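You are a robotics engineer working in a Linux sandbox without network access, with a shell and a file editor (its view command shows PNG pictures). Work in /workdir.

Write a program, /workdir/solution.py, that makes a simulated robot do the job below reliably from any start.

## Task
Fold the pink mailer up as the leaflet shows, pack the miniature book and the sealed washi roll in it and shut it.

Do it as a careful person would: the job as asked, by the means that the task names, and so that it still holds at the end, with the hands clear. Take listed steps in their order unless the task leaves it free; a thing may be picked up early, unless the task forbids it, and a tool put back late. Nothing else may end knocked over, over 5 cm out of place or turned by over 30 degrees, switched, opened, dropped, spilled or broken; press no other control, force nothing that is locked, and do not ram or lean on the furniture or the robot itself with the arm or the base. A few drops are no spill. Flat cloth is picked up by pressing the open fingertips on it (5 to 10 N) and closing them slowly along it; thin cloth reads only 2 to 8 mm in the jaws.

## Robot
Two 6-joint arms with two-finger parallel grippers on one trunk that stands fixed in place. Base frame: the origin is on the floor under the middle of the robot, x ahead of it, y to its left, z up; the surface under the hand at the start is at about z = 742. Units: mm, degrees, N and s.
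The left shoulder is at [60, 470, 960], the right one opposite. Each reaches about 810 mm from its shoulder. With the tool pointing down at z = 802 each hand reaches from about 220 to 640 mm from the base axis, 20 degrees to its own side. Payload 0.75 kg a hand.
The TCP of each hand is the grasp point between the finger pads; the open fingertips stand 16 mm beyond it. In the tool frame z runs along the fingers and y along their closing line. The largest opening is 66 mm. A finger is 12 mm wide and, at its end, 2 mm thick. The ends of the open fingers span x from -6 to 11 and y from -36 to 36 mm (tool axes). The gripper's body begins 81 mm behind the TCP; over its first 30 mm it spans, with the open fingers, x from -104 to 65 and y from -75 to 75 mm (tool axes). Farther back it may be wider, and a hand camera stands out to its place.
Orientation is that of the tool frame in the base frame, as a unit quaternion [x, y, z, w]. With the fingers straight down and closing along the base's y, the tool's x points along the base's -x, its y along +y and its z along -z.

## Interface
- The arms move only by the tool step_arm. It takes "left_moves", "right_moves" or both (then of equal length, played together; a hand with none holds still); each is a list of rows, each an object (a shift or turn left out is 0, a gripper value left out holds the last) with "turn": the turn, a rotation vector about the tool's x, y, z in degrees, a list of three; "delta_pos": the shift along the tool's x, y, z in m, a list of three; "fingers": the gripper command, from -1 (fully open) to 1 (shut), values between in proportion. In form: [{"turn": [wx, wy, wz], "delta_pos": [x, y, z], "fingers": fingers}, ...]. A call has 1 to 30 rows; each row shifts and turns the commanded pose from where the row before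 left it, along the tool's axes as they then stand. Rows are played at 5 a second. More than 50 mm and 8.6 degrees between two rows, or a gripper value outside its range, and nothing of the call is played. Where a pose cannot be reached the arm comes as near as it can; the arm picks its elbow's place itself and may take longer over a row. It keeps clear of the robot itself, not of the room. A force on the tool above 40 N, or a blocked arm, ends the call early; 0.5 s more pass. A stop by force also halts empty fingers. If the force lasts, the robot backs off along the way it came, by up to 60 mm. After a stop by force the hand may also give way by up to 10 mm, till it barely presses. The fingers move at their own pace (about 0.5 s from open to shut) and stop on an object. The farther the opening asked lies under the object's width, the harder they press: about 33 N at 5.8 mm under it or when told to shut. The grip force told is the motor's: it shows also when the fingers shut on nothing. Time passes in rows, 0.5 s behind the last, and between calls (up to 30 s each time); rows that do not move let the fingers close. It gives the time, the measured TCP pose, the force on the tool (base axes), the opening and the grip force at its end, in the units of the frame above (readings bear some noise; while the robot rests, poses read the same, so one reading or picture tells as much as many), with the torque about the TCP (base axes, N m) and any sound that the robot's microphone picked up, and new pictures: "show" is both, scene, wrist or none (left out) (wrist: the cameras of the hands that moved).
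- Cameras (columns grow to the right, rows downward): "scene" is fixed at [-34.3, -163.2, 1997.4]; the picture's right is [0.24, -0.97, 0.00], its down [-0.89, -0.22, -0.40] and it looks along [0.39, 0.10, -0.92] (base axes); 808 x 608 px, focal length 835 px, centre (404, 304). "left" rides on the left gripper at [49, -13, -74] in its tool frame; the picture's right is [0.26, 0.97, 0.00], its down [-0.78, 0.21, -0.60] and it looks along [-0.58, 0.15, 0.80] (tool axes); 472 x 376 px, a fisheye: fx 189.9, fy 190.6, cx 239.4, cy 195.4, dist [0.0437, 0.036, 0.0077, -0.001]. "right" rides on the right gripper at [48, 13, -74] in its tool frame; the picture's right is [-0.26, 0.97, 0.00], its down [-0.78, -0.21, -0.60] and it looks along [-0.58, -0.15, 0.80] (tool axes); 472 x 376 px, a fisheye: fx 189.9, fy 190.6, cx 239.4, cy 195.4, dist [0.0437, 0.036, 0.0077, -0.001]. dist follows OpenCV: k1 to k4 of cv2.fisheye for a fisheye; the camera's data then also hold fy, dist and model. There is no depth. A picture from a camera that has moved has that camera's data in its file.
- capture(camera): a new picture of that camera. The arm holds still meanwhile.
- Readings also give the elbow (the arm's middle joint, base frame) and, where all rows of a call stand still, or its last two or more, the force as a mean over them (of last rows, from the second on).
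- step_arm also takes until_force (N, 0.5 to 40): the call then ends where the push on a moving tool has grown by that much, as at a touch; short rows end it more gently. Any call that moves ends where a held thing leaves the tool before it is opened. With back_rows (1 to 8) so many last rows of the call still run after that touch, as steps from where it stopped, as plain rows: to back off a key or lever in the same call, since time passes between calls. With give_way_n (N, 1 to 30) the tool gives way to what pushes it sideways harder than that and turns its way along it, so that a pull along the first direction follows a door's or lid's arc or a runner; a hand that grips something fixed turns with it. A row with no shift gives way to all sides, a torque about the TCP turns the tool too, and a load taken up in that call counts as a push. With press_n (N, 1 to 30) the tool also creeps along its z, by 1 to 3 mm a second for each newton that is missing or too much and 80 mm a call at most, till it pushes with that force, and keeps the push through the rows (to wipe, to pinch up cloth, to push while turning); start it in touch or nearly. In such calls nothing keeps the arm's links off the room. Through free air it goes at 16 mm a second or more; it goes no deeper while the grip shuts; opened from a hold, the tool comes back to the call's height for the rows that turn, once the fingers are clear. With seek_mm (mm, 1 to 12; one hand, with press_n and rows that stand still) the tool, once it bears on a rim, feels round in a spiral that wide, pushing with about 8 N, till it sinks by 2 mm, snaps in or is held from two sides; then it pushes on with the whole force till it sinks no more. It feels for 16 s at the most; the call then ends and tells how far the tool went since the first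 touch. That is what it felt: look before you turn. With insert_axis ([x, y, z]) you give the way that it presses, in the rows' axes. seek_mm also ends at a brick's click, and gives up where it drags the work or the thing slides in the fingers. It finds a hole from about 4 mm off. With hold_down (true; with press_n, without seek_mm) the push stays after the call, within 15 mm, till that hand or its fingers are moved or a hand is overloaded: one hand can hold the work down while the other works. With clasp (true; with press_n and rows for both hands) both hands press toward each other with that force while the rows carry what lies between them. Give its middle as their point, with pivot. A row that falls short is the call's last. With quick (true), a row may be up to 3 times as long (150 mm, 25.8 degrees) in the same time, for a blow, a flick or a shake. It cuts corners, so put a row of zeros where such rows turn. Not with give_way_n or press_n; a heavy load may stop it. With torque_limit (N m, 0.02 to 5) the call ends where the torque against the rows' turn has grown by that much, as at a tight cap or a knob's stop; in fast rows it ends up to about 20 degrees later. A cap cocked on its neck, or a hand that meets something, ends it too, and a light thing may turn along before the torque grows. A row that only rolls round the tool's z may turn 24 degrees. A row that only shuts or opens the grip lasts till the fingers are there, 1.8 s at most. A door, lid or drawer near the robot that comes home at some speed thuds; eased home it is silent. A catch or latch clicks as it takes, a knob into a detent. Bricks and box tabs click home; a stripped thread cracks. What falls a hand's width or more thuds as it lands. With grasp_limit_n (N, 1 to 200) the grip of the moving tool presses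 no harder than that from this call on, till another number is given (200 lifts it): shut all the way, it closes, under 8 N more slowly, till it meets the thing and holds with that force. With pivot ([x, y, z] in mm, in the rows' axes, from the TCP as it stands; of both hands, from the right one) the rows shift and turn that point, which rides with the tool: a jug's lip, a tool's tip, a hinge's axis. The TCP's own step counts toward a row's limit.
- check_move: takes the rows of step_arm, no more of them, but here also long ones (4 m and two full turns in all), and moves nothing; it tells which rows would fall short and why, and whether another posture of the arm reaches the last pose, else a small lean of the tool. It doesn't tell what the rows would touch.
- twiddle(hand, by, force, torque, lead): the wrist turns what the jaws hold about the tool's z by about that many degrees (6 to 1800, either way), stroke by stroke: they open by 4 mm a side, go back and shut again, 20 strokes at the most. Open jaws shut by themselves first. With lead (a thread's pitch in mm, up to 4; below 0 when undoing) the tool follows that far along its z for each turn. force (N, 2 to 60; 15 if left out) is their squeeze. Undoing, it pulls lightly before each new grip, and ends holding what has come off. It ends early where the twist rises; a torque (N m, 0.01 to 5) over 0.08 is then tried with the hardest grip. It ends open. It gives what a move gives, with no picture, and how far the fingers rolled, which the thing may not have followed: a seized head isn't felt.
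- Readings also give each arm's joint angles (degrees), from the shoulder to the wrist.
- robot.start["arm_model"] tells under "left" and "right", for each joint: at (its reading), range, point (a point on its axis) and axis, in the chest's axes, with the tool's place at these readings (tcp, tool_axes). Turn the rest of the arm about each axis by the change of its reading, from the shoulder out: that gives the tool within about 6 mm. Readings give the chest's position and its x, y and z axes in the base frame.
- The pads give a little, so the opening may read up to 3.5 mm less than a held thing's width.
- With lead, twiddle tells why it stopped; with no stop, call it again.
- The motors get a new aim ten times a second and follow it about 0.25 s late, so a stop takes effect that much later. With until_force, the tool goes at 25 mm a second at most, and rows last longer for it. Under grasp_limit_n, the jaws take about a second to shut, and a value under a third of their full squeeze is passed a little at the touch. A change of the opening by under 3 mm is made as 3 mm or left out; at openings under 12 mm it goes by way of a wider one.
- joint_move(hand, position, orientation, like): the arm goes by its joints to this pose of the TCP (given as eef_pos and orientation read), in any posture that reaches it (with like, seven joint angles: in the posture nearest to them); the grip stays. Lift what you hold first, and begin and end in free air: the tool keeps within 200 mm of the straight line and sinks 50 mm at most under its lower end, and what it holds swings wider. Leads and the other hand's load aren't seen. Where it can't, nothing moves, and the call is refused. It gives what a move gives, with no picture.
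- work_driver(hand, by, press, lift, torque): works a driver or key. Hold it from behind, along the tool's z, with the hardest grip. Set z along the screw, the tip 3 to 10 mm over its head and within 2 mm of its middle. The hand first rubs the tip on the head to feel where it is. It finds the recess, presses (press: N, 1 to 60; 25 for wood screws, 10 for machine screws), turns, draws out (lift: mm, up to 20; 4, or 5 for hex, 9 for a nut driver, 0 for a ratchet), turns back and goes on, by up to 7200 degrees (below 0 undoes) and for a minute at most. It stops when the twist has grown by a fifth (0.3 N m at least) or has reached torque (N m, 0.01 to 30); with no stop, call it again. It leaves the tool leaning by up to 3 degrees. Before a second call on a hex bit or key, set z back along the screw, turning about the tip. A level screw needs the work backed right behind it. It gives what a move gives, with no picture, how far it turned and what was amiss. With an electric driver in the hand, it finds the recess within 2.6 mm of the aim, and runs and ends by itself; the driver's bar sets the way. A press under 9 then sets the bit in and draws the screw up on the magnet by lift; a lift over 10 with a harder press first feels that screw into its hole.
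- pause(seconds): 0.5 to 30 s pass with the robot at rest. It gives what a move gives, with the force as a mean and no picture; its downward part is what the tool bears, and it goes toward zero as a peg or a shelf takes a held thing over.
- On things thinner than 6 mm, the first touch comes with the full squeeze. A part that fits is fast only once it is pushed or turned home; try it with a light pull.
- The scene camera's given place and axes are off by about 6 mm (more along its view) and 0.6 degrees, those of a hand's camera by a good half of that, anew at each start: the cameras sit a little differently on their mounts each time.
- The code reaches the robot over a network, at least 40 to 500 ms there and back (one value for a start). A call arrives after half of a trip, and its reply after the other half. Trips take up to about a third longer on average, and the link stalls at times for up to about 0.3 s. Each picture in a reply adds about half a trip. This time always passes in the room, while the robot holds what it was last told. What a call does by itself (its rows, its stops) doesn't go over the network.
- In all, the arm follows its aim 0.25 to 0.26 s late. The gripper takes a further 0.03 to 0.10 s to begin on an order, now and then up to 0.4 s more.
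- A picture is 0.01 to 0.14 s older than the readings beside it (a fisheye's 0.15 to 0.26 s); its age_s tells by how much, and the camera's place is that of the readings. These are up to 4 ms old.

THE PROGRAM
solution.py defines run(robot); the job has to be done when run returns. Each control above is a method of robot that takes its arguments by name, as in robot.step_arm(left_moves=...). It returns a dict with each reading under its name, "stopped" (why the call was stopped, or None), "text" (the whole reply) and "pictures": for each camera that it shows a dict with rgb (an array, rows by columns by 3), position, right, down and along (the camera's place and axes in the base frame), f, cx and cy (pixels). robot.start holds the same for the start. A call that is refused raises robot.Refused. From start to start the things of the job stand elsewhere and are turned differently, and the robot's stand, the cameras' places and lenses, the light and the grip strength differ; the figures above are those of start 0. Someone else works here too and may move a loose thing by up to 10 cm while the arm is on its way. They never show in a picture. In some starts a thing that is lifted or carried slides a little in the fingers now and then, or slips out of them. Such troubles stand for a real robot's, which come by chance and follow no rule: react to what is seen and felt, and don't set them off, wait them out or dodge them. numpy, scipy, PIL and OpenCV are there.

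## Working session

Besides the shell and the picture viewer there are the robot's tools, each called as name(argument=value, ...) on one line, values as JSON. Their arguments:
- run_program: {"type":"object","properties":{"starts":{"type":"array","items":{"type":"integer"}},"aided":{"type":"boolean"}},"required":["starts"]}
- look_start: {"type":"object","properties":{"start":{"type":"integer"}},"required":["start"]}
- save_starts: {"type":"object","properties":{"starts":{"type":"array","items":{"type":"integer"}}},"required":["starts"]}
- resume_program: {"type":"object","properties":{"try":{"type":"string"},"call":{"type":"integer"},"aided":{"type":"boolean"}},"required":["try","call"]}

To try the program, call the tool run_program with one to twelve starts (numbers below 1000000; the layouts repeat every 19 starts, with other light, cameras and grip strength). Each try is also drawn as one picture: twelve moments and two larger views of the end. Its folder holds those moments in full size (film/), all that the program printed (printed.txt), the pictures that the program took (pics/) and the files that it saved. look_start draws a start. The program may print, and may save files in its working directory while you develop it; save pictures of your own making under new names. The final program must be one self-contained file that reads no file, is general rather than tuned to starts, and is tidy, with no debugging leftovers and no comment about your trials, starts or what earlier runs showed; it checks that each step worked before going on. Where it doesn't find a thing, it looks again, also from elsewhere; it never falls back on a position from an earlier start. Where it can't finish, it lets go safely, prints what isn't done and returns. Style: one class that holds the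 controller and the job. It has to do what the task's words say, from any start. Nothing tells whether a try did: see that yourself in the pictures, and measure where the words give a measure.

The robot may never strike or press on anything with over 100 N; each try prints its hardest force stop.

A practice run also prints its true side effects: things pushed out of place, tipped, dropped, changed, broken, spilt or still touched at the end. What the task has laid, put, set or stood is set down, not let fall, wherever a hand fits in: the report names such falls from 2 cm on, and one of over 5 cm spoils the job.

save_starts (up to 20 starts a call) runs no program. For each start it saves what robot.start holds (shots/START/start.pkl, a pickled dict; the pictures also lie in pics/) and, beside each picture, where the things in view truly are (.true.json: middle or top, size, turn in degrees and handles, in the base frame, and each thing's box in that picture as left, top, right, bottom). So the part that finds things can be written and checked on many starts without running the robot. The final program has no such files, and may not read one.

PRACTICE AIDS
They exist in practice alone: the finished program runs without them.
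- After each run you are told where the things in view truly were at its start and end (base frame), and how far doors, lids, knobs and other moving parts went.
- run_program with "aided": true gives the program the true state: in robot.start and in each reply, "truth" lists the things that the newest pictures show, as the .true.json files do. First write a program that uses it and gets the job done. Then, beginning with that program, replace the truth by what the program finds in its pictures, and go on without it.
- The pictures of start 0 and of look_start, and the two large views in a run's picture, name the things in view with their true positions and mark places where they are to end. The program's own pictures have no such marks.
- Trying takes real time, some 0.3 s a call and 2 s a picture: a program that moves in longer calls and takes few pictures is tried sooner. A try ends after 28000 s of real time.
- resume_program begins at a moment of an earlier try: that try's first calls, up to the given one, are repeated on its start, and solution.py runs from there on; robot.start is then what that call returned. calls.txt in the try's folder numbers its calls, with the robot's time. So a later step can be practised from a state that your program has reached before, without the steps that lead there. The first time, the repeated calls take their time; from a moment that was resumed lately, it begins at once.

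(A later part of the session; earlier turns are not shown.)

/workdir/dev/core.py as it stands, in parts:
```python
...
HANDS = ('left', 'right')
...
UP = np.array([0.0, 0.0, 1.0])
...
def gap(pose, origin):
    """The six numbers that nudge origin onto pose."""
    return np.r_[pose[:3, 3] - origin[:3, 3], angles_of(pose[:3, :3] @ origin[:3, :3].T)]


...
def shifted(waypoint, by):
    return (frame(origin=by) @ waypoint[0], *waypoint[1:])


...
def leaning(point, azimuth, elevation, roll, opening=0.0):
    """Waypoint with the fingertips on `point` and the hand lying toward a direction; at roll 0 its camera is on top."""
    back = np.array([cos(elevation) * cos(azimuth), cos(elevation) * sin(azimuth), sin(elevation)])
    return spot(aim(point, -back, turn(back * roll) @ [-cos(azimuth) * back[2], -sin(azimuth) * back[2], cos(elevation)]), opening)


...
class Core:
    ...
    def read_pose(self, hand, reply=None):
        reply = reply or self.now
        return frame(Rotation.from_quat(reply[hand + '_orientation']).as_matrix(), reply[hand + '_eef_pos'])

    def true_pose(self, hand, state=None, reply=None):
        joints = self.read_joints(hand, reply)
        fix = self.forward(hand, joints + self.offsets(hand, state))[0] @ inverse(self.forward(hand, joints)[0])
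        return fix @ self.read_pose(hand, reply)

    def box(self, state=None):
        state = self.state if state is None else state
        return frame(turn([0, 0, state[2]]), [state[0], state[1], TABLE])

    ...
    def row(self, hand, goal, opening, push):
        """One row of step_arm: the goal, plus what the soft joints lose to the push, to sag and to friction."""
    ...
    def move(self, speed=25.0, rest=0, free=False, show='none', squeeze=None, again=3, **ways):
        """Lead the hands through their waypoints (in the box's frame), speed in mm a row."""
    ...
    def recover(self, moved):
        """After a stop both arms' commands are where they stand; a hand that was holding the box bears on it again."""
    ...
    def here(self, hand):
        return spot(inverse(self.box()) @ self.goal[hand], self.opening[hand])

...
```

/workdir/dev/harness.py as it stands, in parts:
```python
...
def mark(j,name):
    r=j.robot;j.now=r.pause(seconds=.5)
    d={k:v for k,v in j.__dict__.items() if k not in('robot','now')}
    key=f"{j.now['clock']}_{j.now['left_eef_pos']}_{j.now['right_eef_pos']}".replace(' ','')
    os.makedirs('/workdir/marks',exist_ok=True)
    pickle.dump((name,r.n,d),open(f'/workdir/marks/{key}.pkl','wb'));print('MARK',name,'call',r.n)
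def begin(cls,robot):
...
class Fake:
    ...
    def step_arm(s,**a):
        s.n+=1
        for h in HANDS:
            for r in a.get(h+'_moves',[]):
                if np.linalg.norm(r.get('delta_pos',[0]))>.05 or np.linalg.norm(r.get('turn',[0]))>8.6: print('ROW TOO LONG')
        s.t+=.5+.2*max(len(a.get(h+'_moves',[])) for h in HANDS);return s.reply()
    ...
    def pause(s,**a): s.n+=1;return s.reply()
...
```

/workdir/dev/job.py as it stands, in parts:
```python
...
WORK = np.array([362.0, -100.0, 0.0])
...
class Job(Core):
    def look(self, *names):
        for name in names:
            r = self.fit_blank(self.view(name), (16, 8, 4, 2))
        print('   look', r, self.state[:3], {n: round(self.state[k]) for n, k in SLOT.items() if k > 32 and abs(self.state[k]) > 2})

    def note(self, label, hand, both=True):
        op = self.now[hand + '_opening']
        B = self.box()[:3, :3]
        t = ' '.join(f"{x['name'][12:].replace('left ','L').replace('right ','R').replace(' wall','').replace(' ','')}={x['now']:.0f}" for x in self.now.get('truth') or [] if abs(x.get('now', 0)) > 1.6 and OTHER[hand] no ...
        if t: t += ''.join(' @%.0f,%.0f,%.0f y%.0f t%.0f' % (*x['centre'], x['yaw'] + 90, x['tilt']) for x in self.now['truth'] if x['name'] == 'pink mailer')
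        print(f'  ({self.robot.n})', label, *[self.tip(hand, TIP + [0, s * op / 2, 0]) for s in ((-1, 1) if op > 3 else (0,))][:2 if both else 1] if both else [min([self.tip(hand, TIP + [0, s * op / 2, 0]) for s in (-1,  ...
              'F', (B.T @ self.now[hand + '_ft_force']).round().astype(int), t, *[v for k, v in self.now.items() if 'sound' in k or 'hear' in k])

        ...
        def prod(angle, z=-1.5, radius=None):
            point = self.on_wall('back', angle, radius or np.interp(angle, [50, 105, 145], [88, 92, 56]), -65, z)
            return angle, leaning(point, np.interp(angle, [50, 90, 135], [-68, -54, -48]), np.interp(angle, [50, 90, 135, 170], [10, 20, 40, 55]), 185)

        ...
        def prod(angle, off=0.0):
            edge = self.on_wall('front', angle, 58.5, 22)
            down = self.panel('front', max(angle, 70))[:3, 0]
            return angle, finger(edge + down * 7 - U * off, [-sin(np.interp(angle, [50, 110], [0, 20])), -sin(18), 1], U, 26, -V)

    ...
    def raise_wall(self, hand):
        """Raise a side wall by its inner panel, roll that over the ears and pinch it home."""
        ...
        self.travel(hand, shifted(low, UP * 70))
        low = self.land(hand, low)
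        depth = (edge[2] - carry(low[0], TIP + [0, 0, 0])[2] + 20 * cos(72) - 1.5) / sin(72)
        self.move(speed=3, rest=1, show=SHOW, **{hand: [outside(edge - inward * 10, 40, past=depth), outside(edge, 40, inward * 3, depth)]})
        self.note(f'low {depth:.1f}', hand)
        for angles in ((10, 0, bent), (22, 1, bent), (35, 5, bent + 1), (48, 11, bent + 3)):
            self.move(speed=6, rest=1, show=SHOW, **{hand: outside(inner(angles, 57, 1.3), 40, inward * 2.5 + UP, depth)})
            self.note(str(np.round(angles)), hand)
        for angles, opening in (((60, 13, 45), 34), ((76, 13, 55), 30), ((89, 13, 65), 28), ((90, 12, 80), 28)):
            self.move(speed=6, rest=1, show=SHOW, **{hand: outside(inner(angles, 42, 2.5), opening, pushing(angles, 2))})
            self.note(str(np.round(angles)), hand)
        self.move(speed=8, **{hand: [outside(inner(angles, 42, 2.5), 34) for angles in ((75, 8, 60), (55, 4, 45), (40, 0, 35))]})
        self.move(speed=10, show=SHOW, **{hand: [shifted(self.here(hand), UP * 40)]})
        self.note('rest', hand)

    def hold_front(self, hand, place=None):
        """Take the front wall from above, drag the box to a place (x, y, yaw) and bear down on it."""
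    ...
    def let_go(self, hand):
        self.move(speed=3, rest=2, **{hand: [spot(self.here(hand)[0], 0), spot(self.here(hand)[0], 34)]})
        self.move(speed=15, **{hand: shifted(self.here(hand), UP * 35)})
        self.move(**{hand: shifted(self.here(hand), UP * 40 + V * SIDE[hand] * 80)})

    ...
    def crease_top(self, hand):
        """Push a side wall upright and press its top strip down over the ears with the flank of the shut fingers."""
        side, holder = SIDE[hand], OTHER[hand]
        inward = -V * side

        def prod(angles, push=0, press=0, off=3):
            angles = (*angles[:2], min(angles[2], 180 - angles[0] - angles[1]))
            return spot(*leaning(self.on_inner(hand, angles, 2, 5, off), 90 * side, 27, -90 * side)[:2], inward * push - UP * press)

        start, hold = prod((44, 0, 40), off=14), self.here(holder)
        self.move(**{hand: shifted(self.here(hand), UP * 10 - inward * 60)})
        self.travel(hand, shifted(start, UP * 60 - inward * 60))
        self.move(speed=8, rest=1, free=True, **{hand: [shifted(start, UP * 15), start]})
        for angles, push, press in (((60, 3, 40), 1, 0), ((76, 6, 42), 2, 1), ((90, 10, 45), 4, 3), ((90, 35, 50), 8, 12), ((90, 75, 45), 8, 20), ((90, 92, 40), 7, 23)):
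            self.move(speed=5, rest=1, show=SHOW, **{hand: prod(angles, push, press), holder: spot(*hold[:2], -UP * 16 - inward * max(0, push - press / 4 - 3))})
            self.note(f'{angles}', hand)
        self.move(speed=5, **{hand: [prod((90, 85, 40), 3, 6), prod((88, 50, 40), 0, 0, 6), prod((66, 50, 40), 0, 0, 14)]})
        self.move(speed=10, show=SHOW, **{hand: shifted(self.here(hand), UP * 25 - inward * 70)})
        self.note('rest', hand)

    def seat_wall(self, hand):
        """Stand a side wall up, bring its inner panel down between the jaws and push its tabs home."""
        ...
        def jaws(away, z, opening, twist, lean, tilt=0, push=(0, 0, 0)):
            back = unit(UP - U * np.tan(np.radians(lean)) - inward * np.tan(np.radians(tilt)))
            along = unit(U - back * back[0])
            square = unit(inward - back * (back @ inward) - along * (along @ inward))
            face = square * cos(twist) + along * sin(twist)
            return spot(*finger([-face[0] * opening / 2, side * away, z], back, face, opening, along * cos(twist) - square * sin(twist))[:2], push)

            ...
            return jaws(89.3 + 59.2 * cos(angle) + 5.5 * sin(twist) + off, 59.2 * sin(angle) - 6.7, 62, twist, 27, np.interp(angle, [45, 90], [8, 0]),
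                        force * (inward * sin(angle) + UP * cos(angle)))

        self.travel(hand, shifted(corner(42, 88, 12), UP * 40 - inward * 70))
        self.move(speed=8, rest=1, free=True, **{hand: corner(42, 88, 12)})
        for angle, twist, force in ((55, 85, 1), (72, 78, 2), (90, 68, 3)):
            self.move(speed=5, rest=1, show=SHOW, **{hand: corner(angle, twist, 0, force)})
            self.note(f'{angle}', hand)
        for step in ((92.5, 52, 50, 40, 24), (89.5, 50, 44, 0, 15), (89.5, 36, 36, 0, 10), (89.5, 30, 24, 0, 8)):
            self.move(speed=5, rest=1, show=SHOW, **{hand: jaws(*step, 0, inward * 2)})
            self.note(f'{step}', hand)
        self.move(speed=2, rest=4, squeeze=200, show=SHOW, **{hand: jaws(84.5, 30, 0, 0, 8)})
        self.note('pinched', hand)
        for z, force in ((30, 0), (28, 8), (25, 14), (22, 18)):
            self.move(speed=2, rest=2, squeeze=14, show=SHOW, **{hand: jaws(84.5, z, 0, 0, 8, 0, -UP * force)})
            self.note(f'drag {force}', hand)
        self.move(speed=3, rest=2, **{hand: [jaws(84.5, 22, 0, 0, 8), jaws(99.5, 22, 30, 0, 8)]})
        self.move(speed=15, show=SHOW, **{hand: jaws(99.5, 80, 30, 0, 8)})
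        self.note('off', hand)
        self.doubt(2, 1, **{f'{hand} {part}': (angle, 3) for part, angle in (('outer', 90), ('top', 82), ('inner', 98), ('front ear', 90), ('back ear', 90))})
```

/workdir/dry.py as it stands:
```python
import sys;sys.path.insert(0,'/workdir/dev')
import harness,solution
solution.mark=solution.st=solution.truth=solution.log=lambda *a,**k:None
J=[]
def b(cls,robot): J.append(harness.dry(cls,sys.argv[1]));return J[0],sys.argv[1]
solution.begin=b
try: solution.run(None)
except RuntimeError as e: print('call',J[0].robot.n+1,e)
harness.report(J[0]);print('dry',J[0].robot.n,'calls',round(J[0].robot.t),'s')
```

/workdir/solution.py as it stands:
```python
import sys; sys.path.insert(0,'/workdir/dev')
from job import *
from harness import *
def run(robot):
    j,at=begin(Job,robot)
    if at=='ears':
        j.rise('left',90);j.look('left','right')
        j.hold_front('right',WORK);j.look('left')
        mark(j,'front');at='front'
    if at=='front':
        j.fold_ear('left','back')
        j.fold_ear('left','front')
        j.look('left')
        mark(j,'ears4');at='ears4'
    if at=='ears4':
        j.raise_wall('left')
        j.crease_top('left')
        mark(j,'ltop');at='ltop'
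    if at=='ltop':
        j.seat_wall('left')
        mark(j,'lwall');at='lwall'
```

```bash
cd /workdir
python3 - <<'E'
s=open('dev/job.py').read()
s=s.replace("(89.5, 36, 36, 0, 10), (89.5, 30, 24, 0, 8)):","(89.5, 36, 40, 0, 10), (89.5, 23, 33, 0, 8), (89.5, 14, 27, 0, 8)):")
s=s.replace("jaws(84.5, 30, 0, 0, 8)})","jaws(84.5, 18, 0, 0, 8)})")
s=s.replace("((30, 0), (28, 8), (25, 14), (22, 18))","((18, 0), (16, 8), (13, 14), (11, 18))")
s=s.replace("[jaws(84.5, 22, 0, 0, 8), jaws(99.5, 22, 30, 0, 8)]","[jaws(84.5, 12, 0, 0, 8), jaws(99.5, 14, 30, 0, 8)]")
s=s.replace("""            self.note(f'{angles}', hand)
        self.move(speed=5, **{hand: [prod((90, 85""","""            self.note(f'{angles}', hand)
            if press > 15 and self.now[hand + '_ft_force'][2] > 20:
                break
        self.move(speed=5, **{hand: [prod((90, 85""")
s=s.replace(", ((89, 13, 65), 28), ((90, 12, 80), 28)):",", ((89, 13, 65), 28)):")
open('dev/job.py','w').write(s)
s=open('solution.py').read()
s+='''    if at=='lwall':
        j.move(left=shifted(j.here('left'),UP*20+V*60))
        j.let_go('right');j.look('left','right')
        j.hold_front('left',WORK+[0,30,0]);j.look('right')
        j.raise_wall('right')
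        j.crease_top('right')
        mark(j,'rtop');at='rtop'
    if at=='rtop':
        j.seat_wall('right')
        mark(j,'rwall');at='rwall'
'''
open('solution.py','w').write(s)
E
python3 dry.py ltop | grep -v '^  ('
```

```text
   look None [359.  -99.9   1.3] {'front': 86, 'back': 85, 'left front ear': 90, 'left back ear': 90, 'left outer': 90, 'left top': 82, 'left inner': 98, 'right front ear': 87, 'right back ear': 88, 'right inner': 19}
   look None [362. -70.   0.] {'front': 86, 'back': 85, 'left front ear': 90, 'left back ear': 90, 'left outer': 90, 'left top': 82, 'left inner': 98, 'right front ear': 87, 'right back ear': 88, 'right inner': 19}
call hands lowL lowR xmin reachL reachR j5L j5R j6L j6R
277 [  8 104  57 232  78 287  52  27 146 115]
278 [  9 104  57 227  67 287  59  27 115 115]
330 [ 10  57 104 232 158 229  25  31  69 152]
331 [ 10  57 104 230 158 217  25  36  69 119]
CARD 
dry 342 calls 148 s
```

resume_program(try="runs/051_start10", call=272, aided=true)

```text
start 10: the program ran to its end; ended at 723 s after 80 calls; force stops 0; side effects: mailer front is still touched; mailer left inner is still touched; picture: runs/052_start10/film.png
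truly, at the start (base frame, mm): pink mailer middle [316.0, 61.0, 743.0], turned -92.0 degrees; miniature book middle [476.0, -193.0, 751.0], turned 166.0 degrees; pink mailer inside top [320.0, 61.0, 745.0], turned -92.0 degrees; sealed washi roll middle [553.0, 236.0, 750.0], turned -68.0 degrees; pink mailer left inner wall middle [322.0, 244.0, 743.0], turned to 0.0 degrees (shut 90.0, open 0.0); pink mailer left wall top middle [321.0, 212.0, 743.0], turned to 0.0 degrees (shut 90.0, open 0.0); pink mailer left back ear middle [402.0, 167.0, 743.0], turned to 0.0 degrees (shut 90.0, open 0.0); pink mailer left outer wall middle [320.0, 179.0, 743.0], turned to -0.0 degrees (shut 90.0, open 0.0); folded blue t-shirt middle [369.0, 420.0, 773.0], turned -89.0 degrees; pink mailer left lid wing middle [485.0, 154.0, 743.0], turned to 0.0 degrees (shut 90.0, open 0.0); pink mailer left front ear middle [238.0, 172.0, 743.0], turned to -0.0 degrees (shut 90.0, open 0.0); folded blue t-shirt middle [379.0, 424.0, 752.0], turned -91.0 degrees; pink mailer right wall top middle [311.0, -90.0, 743.0], turned to 0.0 degrees (shut 90.0, open 0.0); pink mailer right inner wall middle [310.0, -122.0, 743.0], turned to 0.0 degrees (shut 90.0, open 0.0); pink mailer right outer wall middle [312.0, -57.0, 743.0], turned to -0.0 degrees (shut 90.0, open 0.0); pink mailer right back ear middle [395.0, -50.0, 743.0], turned to 0.0 degrees (shut 90.0, open 0.0)
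truly, at the end (base frame, mm): pink mailer middle [365.0, -67.0, 744.0], turned -90.0 degrees; miniature book middle [274.0, -433.0, 749.0], turned -180.0 degrees; pink mailer inside top [369.0, -67.0, 745.0], turned -90.0 degrees; sealed washi roll middle [553.0, 236.0, 750.0], turned -68.0 degrees; pink mailer front wall middle [311.0, -67.0, 773.0], turned to 89.1 degrees (shut 90.0, open 0.0); pink mailer left front ear middle [335.0, 18.0, 772.0], turned to 89.3 degrees (shut 90.0, open 0.0); pink mailer right front ear middle [334.0, -151.0, 772.0], turned to 92.8 degrees (shut 90.0, open 0.0); pink mailer right back ear middle [402.0, -159.0, 776.0], turned to 74.0 degrees (shut 90.0, open 0.0); pink mailer right lid wing middle [441.0, -166.0, 853.0], turned to 1.3 degrees (shut 90.0, open 0.0); pink mailer left inner wall middle [366.0, 37.0, 804.0], turned to 42.1 degrees (shut 90.0, open 0.0); pink mailer left outer wall middle [366.0, 43.0, 764.0], turned to 42.4 degrees (shut 90.0, open 0.0); pink mailer left back ear middle [402.0, 18.0, 776.0], turned to 88.6 degrees (shut 90.0, open 0.0); pink mailer right outer wall middle [365.0, -185.0, 744.0], turned to 0.2 degrees (shut 90.0, open 0.0); pink mailer left wall top middle [366.0, 63.0, 787.0], turned to 65.2 degrees (shut 90.0, open 0.0); pink mailer lid middle [441.0, -68.0, 853.0], turned to -0.3 degrees (shut 90.0, open 0.0); pink mailer right wall top middle [365.0, -218.0, 744.0], turned to -1.5 degrees (shut 90.0, open 0.0)
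truly, parts that move: pink mailer left inner wall turns from 90 (shut) to 0 (open) degrees: 0 at the start, 0 to 67.4 on the way, 42.1 at the end; pink mailer left wall top turns from 90 (shut) to 0 (open) degrees: 0 at the start, -0.5 to 98.1 on the way, 65.2 at the end; pink mailer left back ear turns from 90 (shut) to 0 (open) degrees: 0 at the start, -18.9 to 172 on the way, 88.6 at the end; pink mailer left outer wall turns from 90 (shut) to 0 (open) degrees: -0 at the start, -0 to 90.9 on the way, 42.4 at the end; pink mailer left lid wing turns from 90 (shut) to 0 (open) degrees: 0 at the start, 0 to 0.3 on the way, 0.2 at the end; pink mailer left front ear turns from 90 (shut) to 0 (open) degrees: -0 at the start, -13.7 to 172 on the way, 89.3 at the end; pink mailer right wall top turns from 90 (shut) to 0 (open) degrees: 0 at the start, -4.8 to 1.2 on the way, -1.5 at the end; pink mailer right inner wall turns from 90 (shut) to 0 (open) degrees: 0 at the start, 0 to 18.3 on the way, 13.6 at the end
[-2 -2  3] front=87 Rbackear=92 Rfrontear=93 Rinner=14 @365,-68,744 y0 t0
  (329) (90, 35, 50) [-12.3 -69.1  64.8] op 0.0 F [-2 -3  2] Rfrontear=93 front=87 Rbackear=92 back=83 @365,-68,744 y0 t0
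  (330) (90, 75, 45) [-15.3 -70.7  52.1] op 0.0 F [-3 -3  3] Rfrontear=93 Rbackear=92 front=88 Rinner=14 @365,-68,744 y0 t0
  (331) (90, 92, 40) [-14.4 -70.5  51.8] op 0.0 F [-1  0  7] Rfrontear=93 Rbackear=92 front=89 Rinner=14 @365,-67,744 y0 t0
  (333) rest [   2.8 -177.5  106.9] op 0.0 F [ 3  1 -4] front=89 Rinner=14 back=83 Rfrontear=92 @365,-67,744 y0 t0
MARK rtop call 334
  (337) 55 [  27.6 -122.2   75.6] [ -26.9 -124.4   46.7] op 61.7 F [-2 -4  1] front=89 Rfrontear=92 Rbackear=92 Rinner=14 @365,-67,744 y0 t0
  (338) 72 [ 26.2 -95.6  84.4] [ -27.  -107.2   55.4] op 61.7 F [-1 -4  1] front=89 Rfrontear=92 Rbackear=92 Rinner=14 @365,-67,744 y0 t0
  (339) 90 [ 22.8 -62.5  86.1] [-27.4 -86.1  59.2] op 61.7 F [-2 -4  1] front=89 Rfrontear=93 Rbackear=92 back=83 @365,-67,744 y0 t0
  (340) (92.5, 52, 50, 40, 24) [ 13.1 -48.6  72.1] [-15.6 -86.8  57.7] op 49.8 F [-2 -4  1] front=89 Rfrontear=93 Rbackear=92 back=83 @365,-67,744 y0 t0
  (341) (89.5, 50, 44, 0, 15) [ -2.1 -37.8  57.1] [ -1.5 -81.7  56.2] op 43.9 F [-2 -6  2] front=89 Rfrontear=93 Rbackear=92 back=83 @365,-67,744 y0 t0
  (342) (89.5, 36, 40, 0, 10) [  0.1 -42.5  43.1] [  0.4 -83.2  42.3] op 40.7 F [-4 -5  1] Rfrontear=93 Rbackear=92 front=89 back=83 @365,-67,744 y0 t0
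  (343) (89.5, 23, 33, 0, 8) [  0.2 -48.3  31.5] [  0.5 -80.5  30.8] op 32.3 F [-3 -4  1] Rfrontear=96 Rbackear=92 front=89 back=78 @365,-67,744 y0 t0
  (344) (89.5, 14, 27, 0, 8) [ -0.2 -54.6  22.2] [  0.1 -81.3  21.8] op 26.7 F [1 2 4] Rfrontear=95 Rbackear=89 front=89 back=78 @365,-67,744 y0 t0
  (345) pinched [  1.8 -78.4  23.7] op 0.6 F [3 5 0] Rfrontear=97 Rbackear=88 front=88 back=78 Rinner=14 @365,-67,744 y0 t0
  (346) drag 0 [  1.7 -78.9  23.7] op 0.6 F [3 4 0] Rfrontear=97 Rbackear=88 front=88 back=78 Rinner=14 @365,-67,744 y0 t0
  (347) drag 8 [  1.9 -79.2  23.3] op 0.6 F [-2 -1 15] Rfrontear=96 Rbackear=87 front=88 back=78 Rinner=14 @365,-67,743 y0 t0
  (348) drag 14 [  1.7 -77.3  23. ] op 0.6 F [-1  1 24] Rfrontear=98 Rbackear=89 front=89 back=78 @365,-67,743 y0 t0
  (349) drag 18 [  1.4 -74.4  22.3] op 0.6 F [-2  2 27] Rfrontear=101 Rbackear=92 front=89 back=79 @365,-67,743 y0 t0
  (351) off [  0.2 -65.9  85.8] [  0.2 -95.5  85.5] op 29.6 F [-1  0 -4] front=89 Rfrontear=93 Rbackear=74 @365,-67,744 y0 t0
MARK rwall call 352
```

```bash
cd /workdir && head -48 runs/052_start10/printed.txt | sed 's/Lfrontear=[0-9]* //;s/Lbackear=[0-9]* //;s/Rfrontear=[0-9]* //;s/Rbackear=[0-9]* //' | cut -c1-150
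```

```text
RESUME ltop 0.3
  (275) 55 [-28.7 128.5  43.6] [ 26.  126.   71.7] op 61.5 F [-2  7  1] Lwalltop=50 Linner=16 front=90 Louter=56 back=85 @362,-97,744 y2 t0
  (276) 72 [-28.6 112.2  52.8] [ 25.  100.7  80.7] op 61.5 F [-2  7  1] Lwalltop=50 Linner=16 front=90 Louter=72 back=85 @362,-97,744 y2 t0
  (277) 90 [-28.   92.1  55.9] [22.7 68.7 82. ] op 61.7 F [-2  8  4] Lwalltop=50 Linner=16 front=90 Louter=90 back=85 @362,-97,744 y2 t0
  (278) (92.5, 52, 50, 40, 24) [-18.8  90.5  53.8] [10.6 52.  67.1] op 50.2 F [-4 10  2] Lwalltop=67 Linner=19 front=90 Louter=90 back=85 @363,-97,743
  (279) (89.5, 50, 44, 0, 15) [-2.8 87.2 52.7] [-3.1 43.1 53.3] op 44.1 F [-4  9  1] Lwalltop=82 Linner=23 Louter=90 front=90 back=85 @363,-97,744 y1 
  (280) (89.5, 36, 40, 0, 10) [-3.3 86.7 41. ] [-3.4 45.5 41.5] op 41.2 F [-4  8  3] Lwalltop=93 Linner=28 Louter=90 front=90 back=85 @363,-97,743 y1 
STOPPED stopped in row 4 (left hand): the held thing left the tool; the commanded pose is now the measured one
  (283) (89.5, 23, 33, 0, 8) [ 0.9 85.1 31. ] [ 0.8 52.8 31.5] op 32.3 F [-4  7 -2] Linner=46 Lwalltop=96 Louter=90 front=91 back=86 @365,-98,745 y0 t
STOPPED stopped in row 3 (left hand): the held thing left the tool; the commanded pose is now the measured one
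  (286) (89.5, 14, 27, 0, 8) [ 6.1 84.3 27.2] [ 6.2 57.6 27.9] op 26.7 F [-2  7  3] Linner=53 Louter=90 Lwalltop=98 front=90 back=86 @368,-100,743 y0 
  (287) pinched [ 1.9 86.  27.5] [ 2.  66.9 28. ] op 19.1 F [  5 -13  -5] Linner=66 Louter=89 Lwalltop=96 front=90 back=86 @365,-98,744 y1 t0
  (288) drag 0 [ 1.6 86.4 27.6] [ 1.7 67.1 28.1] op 19.3 F [  6 -12  -4] Linner=66 Louter=89 Lwalltop=95 front=90 back=86 @365,-98,744 y1 t0
  (289) drag 8 [ 1.7 86.5 27.7] [ 1.8 67.2 28.2] op 19.3 F [ 0  0 10] Linner=67 Louter=89 Lwalltop=95 front=90 back=86 @365,-98,743 y1 t0
  (290) drag 14 [ 1.8 86.6 27.7] [ 1.9 67.3 28.2] op 19.3 F [ 0 -1 20] Linner=67 Louter=89 Lwalltop=94 front=90 back=86 @365,-98,743 y1 t0
  (291) drag 18 [ 1.9 86.5 27.5] [ 2.  67.2 28. ] op 19.3 F [-1  2 24] Linner=67 Louter=89 Lwalltop=94 front=90 back=86 @365,-98,743 y1 t0
  (293) off [ 3.7 94.4 87.6] [ 3.5 64.2 88.2] op 30.2 F [ 1  0 -3] Linner=38 front=89 Lwalltop=58 Louter=52 back=86 @365,-98,744 y1 t0
MARK lwall call 294
   look (106, 0.35) [364.6 -97.6   0.2] {'front': 86, 'back': 86, 'left front ear': 90, 'left back ear': 90, 'left outer': 86, 'left top': 82, 'left i
  (304) held [-50.8  29.1  51.3] op 2.5 F [-3  5  4] 
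  (306) bearing [-52.7  27.9  51.7] op 2.5 F [ 1 -2 22] front=88 Linner=43 Louter=44 Lwalltop=66 back=83 @365,-68,744 y0 t0
   look (91, 0.51) [365.4 -72.4  -2.8] {'front': 86, 'back': 85, 'left front ear': 90, 'left back ear': 90, 'left outer': 86, 'left top': 82, 'left in
  (313) low 15.9 [  16.9 -161.9   18.7] [  -4.  -194.7    9.5] op 39.9 F [-4 -2  1] Rinner=7 Rwalltop=-4 front=88 back=83 @365,-68,744 y0 t0
  (314) [10.  0. 19.] [  16.8 -157.5   40.1] [  -3.9 -190.3   30.9] op 39.9 F [ 0  1 -4] Rinner=14 front=88 @365,-68,744 y0 t0
  (315) [22.  1. 19.] [  15.8 -147.1   63.7] [  -4.9 -179.9   54.4] op 39.9 F [ 0  1 -4] front=88 Rinner=14 @365,-68,744 y0 t0
  (316) [35.  5. 20.] [  14.7 -125.5   89.9] [  -5.7 -158.4   80. ] op 39.9 F [ 0  0 -4] front=88 Rinner=14 @365,-68,744 y0 t0
  (317) [48. 11. 22.] [  9.8 -94.  113. ] [  -5.8 -128.8  101.3] op 39.9 F [ 1  0 -2] front=88 back=83 @365,-68,744 y0 t0
  (318) [60 13 45] [  0.5 -64.4 111.2] [ -6.4 -96.3 102.5] op 33.8 F [-3 -3  1] front=88 back=83 @365,-68,744 y0 t0
  (319) [76 13 55] [ -5.6 -35.8 101.6] [ -7.4 -66.1  96.1] op 30.9 F [-3 -4 -1] front=88 back=83 @365,-68,744 y0 t0
  (320) [89 13 65] [ -6.  -17.   87.2] [ -5.6 -44.7  84.1] op 27.9 F [-2 -3  1] front=88 back=83 @365,-68,744 y0 t0
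  (322) rest [  11.1 -121.   140. ] [  -4.2 -149.7  130.8] op 33.8 F [ 0  0 -3] front=88 back=83 @365,-68,744 y0 t0
  (326) (60, 3, 40) [   3.4 -119.    69.9] op 0.0 F [ 0  0 -4] front=88 Rinner=14 @365,-68,744 y0 t0
  (327) (76, 6, 42) [  1.6 -97.7  76.3] op 0.0 F [-2 -1 -3] front=88 Rinner=14 @365,-68,744 y0 t0
  (328) (90, 10, 45) [ -3.6 -77.6  75. ] op 0.0 F [-2 -2  3] front=87 Rinner=14 @365,-68,744 y0 t0
  (329) (90, 35, 50) [-12.3 -69.1  64.8] op 0.0 F [-2 -3  2] front=87 back=83 @365,-68,744 y0 t0
  (330) (90, 75, 45) [-15.3 -70.7  52.1] op 0.0 F [-3 -3  3] front=88 Rinner=14 @365,-68,744 y0 t0
  (331) (90, 92, 40) [-14.4 -70.5  51.8] op 0.0 F [-1  0  7] front=89 Rinner=14 @365,-67,744 y0 t0
  (333) rest [   2.8 -177.5  106.9] op 0.0 F [ 3  1 -4] front=89 Rinner=14 back=83 @365,-67,744 y0 t0
MARK rtop call 334
  (337) 55 [  27.6 -122.2   75.6] [ -26.9 -124.4   46.7] op 61.7 F [-2 -4  1] front=89 Rinner=14 @365,-67,744 y0 t0
  (338) 72 [ 26.2 -95.6  84.4] [ -27.  -107.2   55.4] op 61.7 F [-1 -4  1] front=89 Rinner=14 @365,-67,744 y0 t0
  (339) 90 [ 22.8 -62.5  86.1] [-27.4 -86.1  59.2] op 61.7 F [-2 -4  1] front=89 back=83 @365,-67,744 y0 t0
  (340) (92.5, 52, 50, 40, 24) [ 13.1 -48.6  72.1] [-15.6 -86.8  57.7] op 49.8 F [-2 -4  1] front=89 back=83 @365,-67,744 y0 t0
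  (341) (89.5, 50, 44, 0, 15) [ -2.1 -37.8  57.1] [ -1.5 -81.7  56.2] op 43.9 F [-2 -6  2] front=89 back=83 @365,-67,744 y0 t0
  (342) (89.5, 36, 40, 0, 10) [  0.1 -42.5  43.1] [  0.4 -83.2  42.3] op 40.7 F [-4 -5  1] front=89 back=83 @365,-67,744 y0 t0
  (343) (89.5, 23, 33, 0, 8) [  0.2 -48.3  31.5] [  0.5 -80.5  30.8] op 32.3 F [-3 -4  1] front=89 back=78 @365,-67,744 y0 t0
  (344) (89.5, 14, 27, 0, 8) [ -0.2 -54.6  22.2] [  0.1 -81.3  21.8] op 26.7 F [1 2 4] front=89 back=78 @365,-67,744 y0 t0
  (345) pinched [  1.8 -78.4  23.7] op 0.6 F [3 5 0] front=88 back=78 Rinner=14 @365,-67,744 y0 t0
```

```bash
cd /workdir && cat > solution.py <<'E'
import sys; sys.path.insert(0,'/workdir/dev')
from job import *
from harness import *
def run(robot):
    j,at=begin(Job,robot)
    def show(l):
        print(l,*[f"{h[0]} read {j.read_pose(h)[:3,3]} -cmd {gap(j.read_pose(h),j.command[h])} F{np.array(j.now[h+'_ft_force'])}" for h in HANDS],sep='\n    ')
    j.let_go('right')
    j.move(rest=2,left=leaning([-60,215,12],90,80,180));show('before')
    rows=[j.row('left',j.box()@leaning([-60,215,z],90,80,180)[0],0,np.zeros(3)) for z in range(10,-12,-2)]
    j.now=j.robot.step_arm(left_moves=rows,until_force=6);print(j.now['stopped']);show('stop')
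    j.now=j.robot.pause(seconds=1);show('pause')
    j.recover(['left'])
    j.move(rest=2,left=leaning([-60,215,12],90,80,180),right=shifted(j.here('right'),UP*5));show('after')
    j.move(rest=2,left=leaning([-60,215,25],90,80,180),right=shifted(j.here('right'),UP*20));show('after')
    j.move(rest=2,left=leaning([-60,215,12],90,80,180),right=shifted(j.here('right'),-UP*20));show('after')
E
python3 dry.py ltop | grep -v '^  (' | tail -4
```

```text
    r read [ 316.8 -229.1  868.5] -cmd [-1.3 -0.8 -0.6 -0.2  0.   0.2] F[0 0 0]
call hands lowL lowR xmin reachL reachR j5L j5R j6L j6R
CARD 
dry 281 calls 15 s
```

resume_program(try="runs/051_start10", call=272, aided=true)

```text
start 10: the program ran to its end; ended at 564 s after 9 calls; force stops 0; side effects: none; picture: runs/053_start10/film.png
truly, at the start (base frame, mm): pink mailer middle [316.0, 61.0, 743.0], turned -92.0 degrees; miniature book middle [476.0, -193.0, 751.0], turned 166.0 degrees; pink mailer inside top [320.0, 61.0, 745.0], turned -92.0 degrees; sealed washi roll middle [553.0, 236.0, 750.0], turned -68.0 degrees; pink mailer left inner wall middle [322.0, 244.0, 743.0], turned to 0.0 degrees (shut 90.0, open 0.0); pink mailer left wall top middle [321.0, 212.0, 743.0], turned to 0.0 degrees (shut 90.0, open 0.0); pink mailer left back ear middle [402.0, 167.0, 743.0], turned to 0.0 degrees (shut 90.0, open 0.0); pink mailer left outer wall middle [320.0, 179.0, 743.0], turned to -0.0 degrees (shut 90.0, open 0.0); folded blue t-shirt middle [369.0, 420.0, 773.0], turned -89.0 degrees; pink mailer left lid wing middle [485.0, 154.0, 743.0], turned to 0.0 degrees (shut 90.0, open 0.0); pink mailer left front ear middle [238.0, 172.0, 743.0], turned to -0.0 degrees (shut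 90.0, open 0.0); folded blue t-shirt middle [379.0, 424.0, 752.0], turned -91.0 degrees; pink mailer right wall top middle [311.0, -90.0, 743.0], turned to 0.0 degrees (shut 90.0, open 0.0); pink mailer right inner wall middle [310.0, -122.0, 743.0], turned to 0.0 degrees (shut 90.0, open 0.0); pink mailer right outer wall middle [312.0, -57.0, 743.0], turned to -0.0 degrees (shut 90.0, open 0.0); pink mailer right back ear middle [395.0, -50.0, 743.0], turned to 0.0 degrees (shut 90.0, open 0.0)
truly, at the end (base frame, mm): pink mailer middle [365.0, -94.0, 743.0], turned -89.0 degrees; miniature book middle [274.0, -433.0, 749.0], turned -180.0 degrees; pink mailer inside top [369.0, -94.0, 745.0], turned -89.0 degrees; sealed washi roll middle [553.0, 236.0, 750.0], turned -68.0 degrees; pink mailer left wall top middle [362.0, 31.0, 793.0], turned to 50.3 degrees (shut 90.0, open 0.0); pink mailer right front ear middle [334.0, -179.0, 773.0], turned to 92.7 degrees (shut 90.0, open 0.0); pink mailer right lid wing middle [432.0, -191.0, 855.0], turned to 1.3 degrees (shut 90.0, open 0.0); pink mailer left outer wall middle [362.0, 13.0, 767.0], turned to 51.0 degrees (shut 90.0, open 0.0); pink mailer left inner wall middle [362.0, 17.0, 822.0], turned to 16.2 degrees (shut 90.0, open 0.0); pink mailer left front ear middle [330.0, -11.0, 773.0], turned to 92.9 degrees (shut 90.0, open 0.0); pink mailer right back ear middle [400.0, -177.0, 774.0], turned to 92.5 degrees (shut 90.0, open 0.0); pink mailer right outer wall middle [368.0, -212.0, 744.0], turned to 0.3 degrees (shut 90.0, open 0.0); pink mailer right inner wall middle [369.0, -275.0, 754.0], turned to 18.3 degrees (shut 90.0, open 0.0); pink mailer right wall top middle [369.0, -245.0, 744.0],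 turned to 1.1 degrees (shut 90.0, open 0.0); pink mailer left back ear middle [396.0, -10.0, 774.0], turned to 93.8 degrees (shut 90.0, open 0.0); pink mailer front wall middle [309.0, -95.0, 773.0], turned to 85.6 degrees (shut 90.0, open 0.0)
truly, parts that move: pink mailer left inner wall turns from 90 (shut) to 0 (open) degrees: 0 at the start, 0 to 16.2 on the way, 16.2 at the end; pink mailer left wall top turns from 90 (shut) to 0 (open) degrees: 0 at the start, 0 to 50.4 on the way, 50.3 at the end; pink mailer left back ear turns from 90 (shut) to 0 (open) degrees: 0 at the start, 0 to 93.9 on the way, 93.8 at the end; pink mailer left outer wall turns from 90 (shut) to 0 (open) degrees: -0 at the start, -0 to 51.4 on the way, 51 at the end; pink mailer left lid wing turns from 90 (shut) to 0 (open) degrees: 0 at the start, 0 to 0.3 on the way, 0.3 at the end; pink mailer left front ear turns from 90 (shut) to 0 (open) degrees: -0 at the start, -0 to 92.9 on the way, 92.9 at the end; pink mailer right wall top turns from 90 (shut) to 0 (open) degrees: 0 at the start, 0 to 1.1 on the way, 1.1 at the end; pink mailer right inner wall turns from 90 (shut) to 0 (open) degrees: 0 at the start, 0 to 18.3 on the way, 18.3 at the end
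RESUME ltop 0.3
before
    l read [294.1 122.1 768.9] -cmd [-1.   2.7  0.   0.7  0.3 -0.1] F[ 0.7 -0.5  2.3]
    r read [ 316.9 -228.8  866.2] -cmd [-2.2 -1.2 -6.6 -0.5  1.  -0.1] F[ 2.3  1.3 -2.4]
stopped in row 9 (left hand): the force on the tool changed by as much as was asked; the commanded pose now lies on the row's line, as far along as the tool got
stop
    l read [291.9 123.3 756.1] -cmd [-3.   6.4  8.3  1.2  0.3  0.2] F[-1.  -0.4  2.1]
    r read [ 316.3 -229.1  866.3] -cmd [-2.8 -1.5 -6.5 -0.4  1.2  0. ] F[-1.  -0.3 -0.1]
pause
    l read [291.8 123.3 756.1] -cmd [-3.1  6.4  8.3  1.2  0.2  0.1] F[ 1.  -2.1  0. ]
    r read [ 316.4 -229.1  866.4] -cmd [-2.7 -1.5 -6.4 -0.4  1.2  0. ] F[-1.2  0.7 -1.7]
after
    l read [295.  118.7 774.1] -cmd [-5.   6.5 -7.3  1.2  0.9 -0. ] F[ 1.5  0.3 -4.1]
    r read [ 319.3 -227.3  877.4] -cmd [-4.1 -2.6 -7.2 -0.7  0.9 -0.5] F[-0.9 -0.5 -2.6]
after
    l read [296.5 118.7 786.6] -cmd [-3.9  5.8 -7.9  0.9  0.9 -0.1] F[-1.2  0.4 -2.7]
    r read [ 320.4 -225.9  897.4] -cmd [-2.7 -2.1 -8.1 -0.7  0.8 -0.1] F[ 0.2  0.1 -4.1]
after
    l read [298.3 116.9 775.9] -cmd [ 2.3 -0.   5.7 -0.5 -0.6  0.1] F[ 0.7 -1.   2.9]
    r read [ 320.3 -226.9  874.7] -cmd [ 2.4  1.1  2.6  0.3 -0.5  0. ] F[1.1 0.6 2.9]
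```

```bash
cd /workdir && cat > solution.py <<'E'
import sys; sys.path.insert(0,'/workdir/dev')
from job import *
from harness import *
import job
job.SHOW='none'
def run(robot):
    j,at=begin(Job,robot)
    j.note=lambda *a:None
    def show(l):
        print(l,*[f"{h[0]} read {j.read_pose(h)[:3,3]} -cmd {gap(j.read_pose(h),j.command[h])} err {gap(j.true_pose(h),j.goal[h])[:3]} F{np.array(j.now[h+'_ft_force'])}" for h in HANDS],sep='\n    ')
    def ref():
        a={h:j.here(h) for h in HANDS}
        j.move(rest=2,**{h:shifted(a[h],UP*25) for h in HANDS});show('up')
        j.move(rest=2,**a);show('down')
    cmds=[];row=j.row
    def r(h,*a):
        o=row(h,*a);cmds.append(j.command[h]);return o
    j.row=r
    mv=j.move
    def m(*a,**k):
        cmds.clear();j.prev=j.now;return mv(*a,**k)
    j.move=m
    rec=j.recover
    def recover(moved):
        print([np.array(j.prev[h+'_ft_force']) for h in HANDS],[np.array(j.prev[h+'_eef_pos']) for h in HANDS])
        print('rows',*[c[:3,3] for c in cmds]);show('stop');j.now=j.robot.pause(seconds=1);show('pause');rec(moved);show('recovered')
    j.recover=recover
    j.seat_wall('left');j.let_go('right');ref()
E
python3 dry.py ltop | grep -v '^  (' | tail -4
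```

```text
277 [  8 104  57 232  78 287  52  27 146 115]
278 [  9 104  57 227  67 287  59  27 115 115]
CARD 
dry 294 calls 41 s
```

resume_program(try="runs/051_start10", call=272, aided=true)

```text
start 10: the program ran to its end; ended at 593 s after 22 calls; force stops 0; side effects: none; picture: runs/054_start10/film.png
truly, at the start (base frame, mm): pink mailer middle [316.0, 61.0, 743.0], turned -92.0 degrees; miniature book middle [476.0, -193.0, 751.0], turned 166.0 degrees; pink mailer inside top [320.0, 61.0, 745.0], turned -92.0 degrees; sealed washi roll middle [553.0, 236.0, 750.0], turned -68.0 degrees; pink mailer left inner wall middle [322.0, 244.0, 743.0], turned to 0.0 degrees (shut 90.0, open 0.0); pink mailer left wall top middle [321.0, 212.0, 743.0], turned to 0.0 degrees (shut 90.0, open 0.0); pink mailer left back ear middle [402.0, 167.0, 743.0], turned to 0.0 degrees (shut 90.0, open 0.0); pink mailer left outer wall middle [320.0, 179.0, 743.0], turned to -0.0 degrees (shut 90.0, open 0.0); folded blue t-shirt middle [369.0, 420.0, 773.0], turned -89.0 degrees; pink mailer left lid wing middle [485.0, 154.0, 743.0], turned to 0.0 degrees (shut 90.0, open 0.0); pink mailer left front ear middle [238.0, 172.0, 743.0], turned to -0.0 degrees (shut 90.0, open 0.0); folded blue t-shirt middle [379.0, 424.0, 752.0], turned -91.0 degrees; pink mailer right wall top middle [311.0, -90.0, 743.0], turned to 0.0 degrees (shut 90.0, open 0.0); pink mailer right inner wall middle [310.0, -122.0, 743.0], turned to 0.0 degrees (shut 90.0, open 0.0); pink mailer right outer wall middle [312.0, -57.0, 743.0], turned to -0.0 degrees (shut 90.0, open 0.0); pink mailer right back ear middle [395.0, -50.0, 743.0], turned to 0.0 degrees (shut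 90.0, open 0.0)
truly, at the end (base frame, mm): pink mailer middle [363.0, -96.0, 743.0], turned -89.0 degrees; miniature book middle [274.0, -433.0, 749.0], turned -180.0 degrees; pink mailer inside top [367.0, -96.0, 745.0], turned -89.0 degrees; sealed washi roll middle [553.0, 236.0, 750.0], turned -68.0 degrees; pink mailer left wall top middle [361.0, -11.0, 803.0], turned to 80.4 degrees (shut 90.0, open 0.0); pink mailer left inner wall middle [361.0, -15.0, 775.0], turned to 98.8 degrees (shut 90.0, open 0.0); pink mailer left outer wall middle [361.0, -8.0, 773.0], turned to 89.6 degrees (shut 90.0, open 0.0); pink mailer left front ear middle [331.0, -12.0, 771.0], turned to 89.5 degrees (shut 90.0, open 0.0); pink mailer left lid wing middle [419.0, 4.0, 855.0], turned to 0.3 degrees (shut 90.0, open 0.0); pink mailer left back ear middle [392.0, -10.0, 772.0], turned to 89.5 degrees (shut 90.0, open 0.0); pink mailer right front ear middle [335.0, -181.0, 771.0], turned to 92.7 degrees (shut 90.0, open 0.0); pink mailer lid middle [421.0, -95.0, 855.0], turned to -0.4 degrees (shut 90.0, open 0.0); pink mailer right lid wing middle [423.0, -193.0, 855.0], turned to 1.3 degrees (shut 90.0, open 0.0); pink mailer front wall middle [309.0, -97.0, 773.0], turned to 90.4 degrees (shut 90.0, open 0.0); pink mailer back wall middle [418.0, -95.0, 773.0], turned to 88.0 degrees (shut 90.0, open 0.0); pink mailer right back ear middle [396.0, -179.0, 772.0], turned to 92.5 degrees (shut 90.0, open 0.0)
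truly, parts that move: pink mailer left inner wall turns from 90 (shut) to 0 (open) degrees: 0 at the start, 0 to 110.1 on the way, 98.8 at the end; pink mailer left wall top turns from 90 (shut) to 0 (open) degrees: 0 at the start, 0 to 98.9 on the way, 80.4 at the end; pink mailer left back ear turns from 90 (shut) to 0 (open) degrees: 0 at the start, 0 to 93.9 on the way, 89.5 at the end; pink mailer left outer wall turns from 90 (shut) to 0 (open) degrees: -0 at the start, -0 to 90.5 on the way, 89.6 at the end; pink mailer left lid wing turns from 90 (shut) to 0 (open) degrees: 0 at the start, 0 to 0.3 on the way, 0.3 at the end; pink mailer left front ear turns from 90 (shut) to 0 (open) degrees: -0 at the start, -0 to 93 on the way, 89.5 at the end; pink mailer right wall top turns from 90 (shut) to 0 (open) degrees: 0 at the start, 0 to 1.1 on the way, 1.1 at the end; pink mailer right inner wall turns from 90 (shut) to 0 (open) degrees: 0 at the start, 0 to 0 on the way, 0 at the end
RESUME ltop 0.3
  <286> heard: click, click
up
    l read [356.2  -5.6 858.1] -cmd [ -5.7   6.5 -26.4   2.7   1.1   0.3] err [-1.1  0.1 -4.4] F[ 0.7 -0.7 -2.5]
    r read [ 318.1 -227.2  888.7] -cmd [ -5.5  -3.2 -13.8  -1.    1.7   0.2] err [ 1.   0.7 -0.4] F[-0.4  0.6 -4.7]
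down
    l read [356.8  -7.7 838. ] -cmd [-3.9  0.3 -4.5  0.5  0.4  0.2] err [-0.4 -1.9  0.7] F[ 0.1 -2.2  2.6]
    r read [ 317.2 -227.7  862.9] -cmd [-0.9  0.9 -1.  -0.3  0.   0.1] err [ 0.5  1.7 -0.5] F[1.1 0.1 1.9]
```

```bash
cd /workdir && head -22 runs/054_start10/printed.txt
```

```text
RESUME ltop 0.3
  <286> heard: click, click
up
    l read [356.2  -5.6 858.1] -cmd [ -5.7   6.5 -26.4   2.7   1.1   0.3] err [-1.1  0.1 -4.4] F[ 0.7 -0.7 -2.5]
    r read [ 318.1 -227.2  888.7] -cmd [ -5.5  -3.2 -13.8  -1.    1.7   0.2] err [ 1.   0.7 -0.4] F[-0.4  0.6 -4.7]
down
    l read [356.8  -7.7 838. ] -cmd [-3.9  0.3 -4.5  0.5  0.4  0.2] err [-0.4 -1.9  0.7] F[ 0.1 -2.2  2.6]
    r read [ 317.2 -227.7  862.9] -cmd [-0.9  0.9 -1.  -0.3  0.   0.1] err [ 0.5  1.7 -0.5] F[1.1 0.1 1.9]
```

```bash
cd /workdir && sed -i "s/job.SHOW='none'/job.SHOW='wrist'/" solution.py
```

```text
(no output)
```

resume_program(try="runs/051_start10", call=272, aided=true)

```text
start 10: the program ran to its end; ended at 598 s after 25 calls; force stops 0; side effects: none; picture: runs/055_start10/film.png
truly, at the start (base frame, mm): pink mailer middle [316.0, 61.0, 743.0], turned -92.0 degrees; miniature book middle [476.0, -193.0, 751.0], turned 166.0 degrees; pink mailer inside top [320.0, 61.0, 745.0], turned -92.0 degrees; sealed washi roll middle [553.0, 236.0, 750.0], turned -68.0 degrees; pink mailer left inner wall middle [322.0, 244.0, 743.0], turned to 0.0 degrees (shut 90.0, open 0.0); pink mailer left wall top middle [321.0, 212.0, 743.0], turned to 0.0 degrees (shut 90.0, open 0.0); pink mailer left back ear middle [402.0, 167.0, 743.0], turned to 0.0 degrees (shut 90.0, open 0.0); pink mailer left outer wall middle [320.0, 179.0, 743.0], turned to -0.0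 degrees (shut 90.0, open 0.0); folded blue t-shirt middle [369.0, 420.0, 773.0], turned -89.0 degrees; pink mailer left lid wing middle [485.0, 154.0, 743.0], turned to 0.0 degrees (shut 90.0, open 0.0); pink mailer left front ear middle [238.0, 172.0, 743.0], turned to -0.0 degrees (shut 90.0, open 0.0); folded blue t-shirt middle [379.0, 424.0, 752.0], turned -91.0 degrees; pink mailer right wall top middle [311.0, -90.0, 743.0], turned to 0.0 degrees (shut 90.0, open 0.0); pink mailer right inner wall middle [310.0, -122.0, 743.0], turned to 0.0 degrees (shut 90.0, open 0.0); pink mailer right outer wall middle [312.0, -57.0, 743.0], turned to -0.0 degrees (shut 90.0, open 0.0); pink mailer right back ear middle [395.0, -50.0, 743.0], turned to 0.0 degrees (shut 90.0, open 0.0)
truly, at the end (base frame, mm): pink mailer middle [368.0, -93.0, 743.0], turned -88.0 degrees; miniature book middle [274.0, -433.0, 749.0], turned -180.0 degrees; pink mailer inside top [372.0, -93.0, 745.0], turned -88.0 degrees; sealed washi roll middle [553.0, 236.0, 750.0], turned -68.0 degrees; pink mailer left wall top middle [365.0, -8.0, 803.0], turned to 81.1 degrees (shut 90.0, open 0.0); pink mailer left lid wing middle [423.0, 7.0, 855.0], turned to 0.2 degrees (shut 90.0, open 0.0); pink mailer left inner wall middle [365.0, -12.0, 775.0], turned to 98.1 degrees (shut 90.0, open 0.0); pink mailer left outer wall middle [365.0, -5.0, 773.0], turned to 89.6 degrees (shut 90.0, open 0.0); pink mailer left front ear middle [335.0, -9.0, 772.0], turned to 89.5 degrees (shut 90.0, open 0.0); pink mailer left back ear middle [397.0, -7.0, 772.0], turned to 89.5 degrees (shut 90.0, open 0.0); pink mailer lid middle [426.0, -91.0, 855.0], turned to -0.4 degrees (shut 90.0, open 0.0);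 pink mailer right front ear middle [340.0, -178.0, 772.0], turned to 92.7 degrees (shut 90.0, open 0.0); pink mailer right lid wing middle [428.0, -190.0, 855.0], turned to 1.3 degrees (shut 90.0, open 0.0); pink mailer front wall middle [314.0, -95.0, 773.0], turned to 90.2 degrees (shut 90.0, open 0.0); pink mailer back wall middle [423.0, -92.0, 773.0], turned to 88.1 degrees (shut 90.0, open 0.0); pink mailer tuck flap middle [429.0, -91.0, 933.0], turned to 0.0 degrees (shut 90.0, open 0.0)
truly, parts that move: pink mailer left inner wall turns from 90 (shut) to 0 (open) degrees: 0 at the start, 0 to 109.4 on the way, 98.1 at the end; pink mailer left wall top turns from 90 (shut) to 0 (open) degrees: 0 at the start, 0 to 98.8 on the way, 81.1 at the end; pink mailer left back ear turns from 90 (shut) to 0 (open) degrees: 0 at the start, 0 to 93.9 on the way, 89.5 at the end; pink mailer left outer wall turns from 90 (shut) to 0 (open) degrees: -0 at the start, -0 to 90.5 on the way, 89.6 at the end; pink mailer left lid wing turns from 90 (shut) to 0 (open) degrees: 0 at the start, 0 to 0.3 on the way, 0.2 at the end; pink mailer left front ear turns from 90 (shut) to 0 (open) degrees: -0 at the start, -0 to 93.2 on the way, 89.5 at the end; pink mailer right wall top turns from 90 (shut) to 0 (open) degrees: 0 at the start, 0 to 1.1 on the way, 1.1 at the end; pink mailer right inner wall turns from 90 (shut) to 0 (open) degrees: 0 at the start, 0 to 0 on the way, 0 at the end
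RESUME ltop 0.3
STOPPED stopped in row 3 (left hand): the held thing left the tool; the commanded pose is now the measured one
[array([-1.2,  1.8,  3. ]), array([-0.7, -1.8, 19.6])] [array([354.2, -19.5, 783.8]), array([ 311.8, -153.9,  785.2])]
rows [356.7 -22.8 782.1] [357.  -21.2 777.7]
stop
    l read [355.6 -17.  777.5] -cmd [-1.4  4.2 -0.2  0.7  0.1  0.5] err [-1.6 -2.6  6.4] F[ 1.9 -3.9  2.1]
    r read [ 311.6 -154.3  785.4] -cmd [ 4.4  6.2 10.7  1.5 -0.5 -0.7] err [-1.7 -1.2 -1.5] F[-0.3 -0.5  2. ]
pause
    l read [355.6 -17.  777.5] -cmd [-1.4  4.2 -0.2  0.6  0.3  0.5] err [-1.6 -2.6  6.4] F[ 1.8 -4.1  0.8]
    r read [ 311.7 -154.3  785.4] -cmd [ 4.5  6.2 10.7  1.5 -0.5 -0.7] err [-1.6 -1.2 -1.6] F[-1.  -1.  -0.3]
recovered
    l read [356.4 -16.6 777.5] -cmd [0.8 0.4 0.  0.  0.  0. ] err [0.9 0.4 0. ] F[ 2.  -4.   0.4]
    r read [ 312.5 -154.1  785.2] -cmd [ 5.3  6.5 10.7  1.7 -0.7 -0.5] err [-0.7 -0.9 -1.6] F[-1.5 -2.2 13.5]
  <289> heard: click, click
up
    l read [359.   -8.3 871.6] -cmd [ -2.9   3.8 -12.9   1.5   0.5   0.2] err [ 1.7 -2.7  9.3] F[ 0.6 -0.7 -3.6]
    r read [ 319.6 -225.7  895.9] -cmd [-4.  -1.7 -6.6 -0.2  0.9 -0.1] err [2.4 2.2 6.7] F[ 0.5 -0.2 -4.4]
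down
    l read [358.7  -8.6 853. ] -cmd [-2.  -0.6 10.5 -0.7 -0.3 -0.1] err [ 1.5 -2.8 15.8] F[ 0.8 -1.2  2.2]
    r read [ 318.8 -226.6  868.3] -cmd [ 0.7  2.   4.4  0.7 -0.4  0.4] err [2.1 2.8 5. ] F[ 0.5 -0.3  3.1]
```

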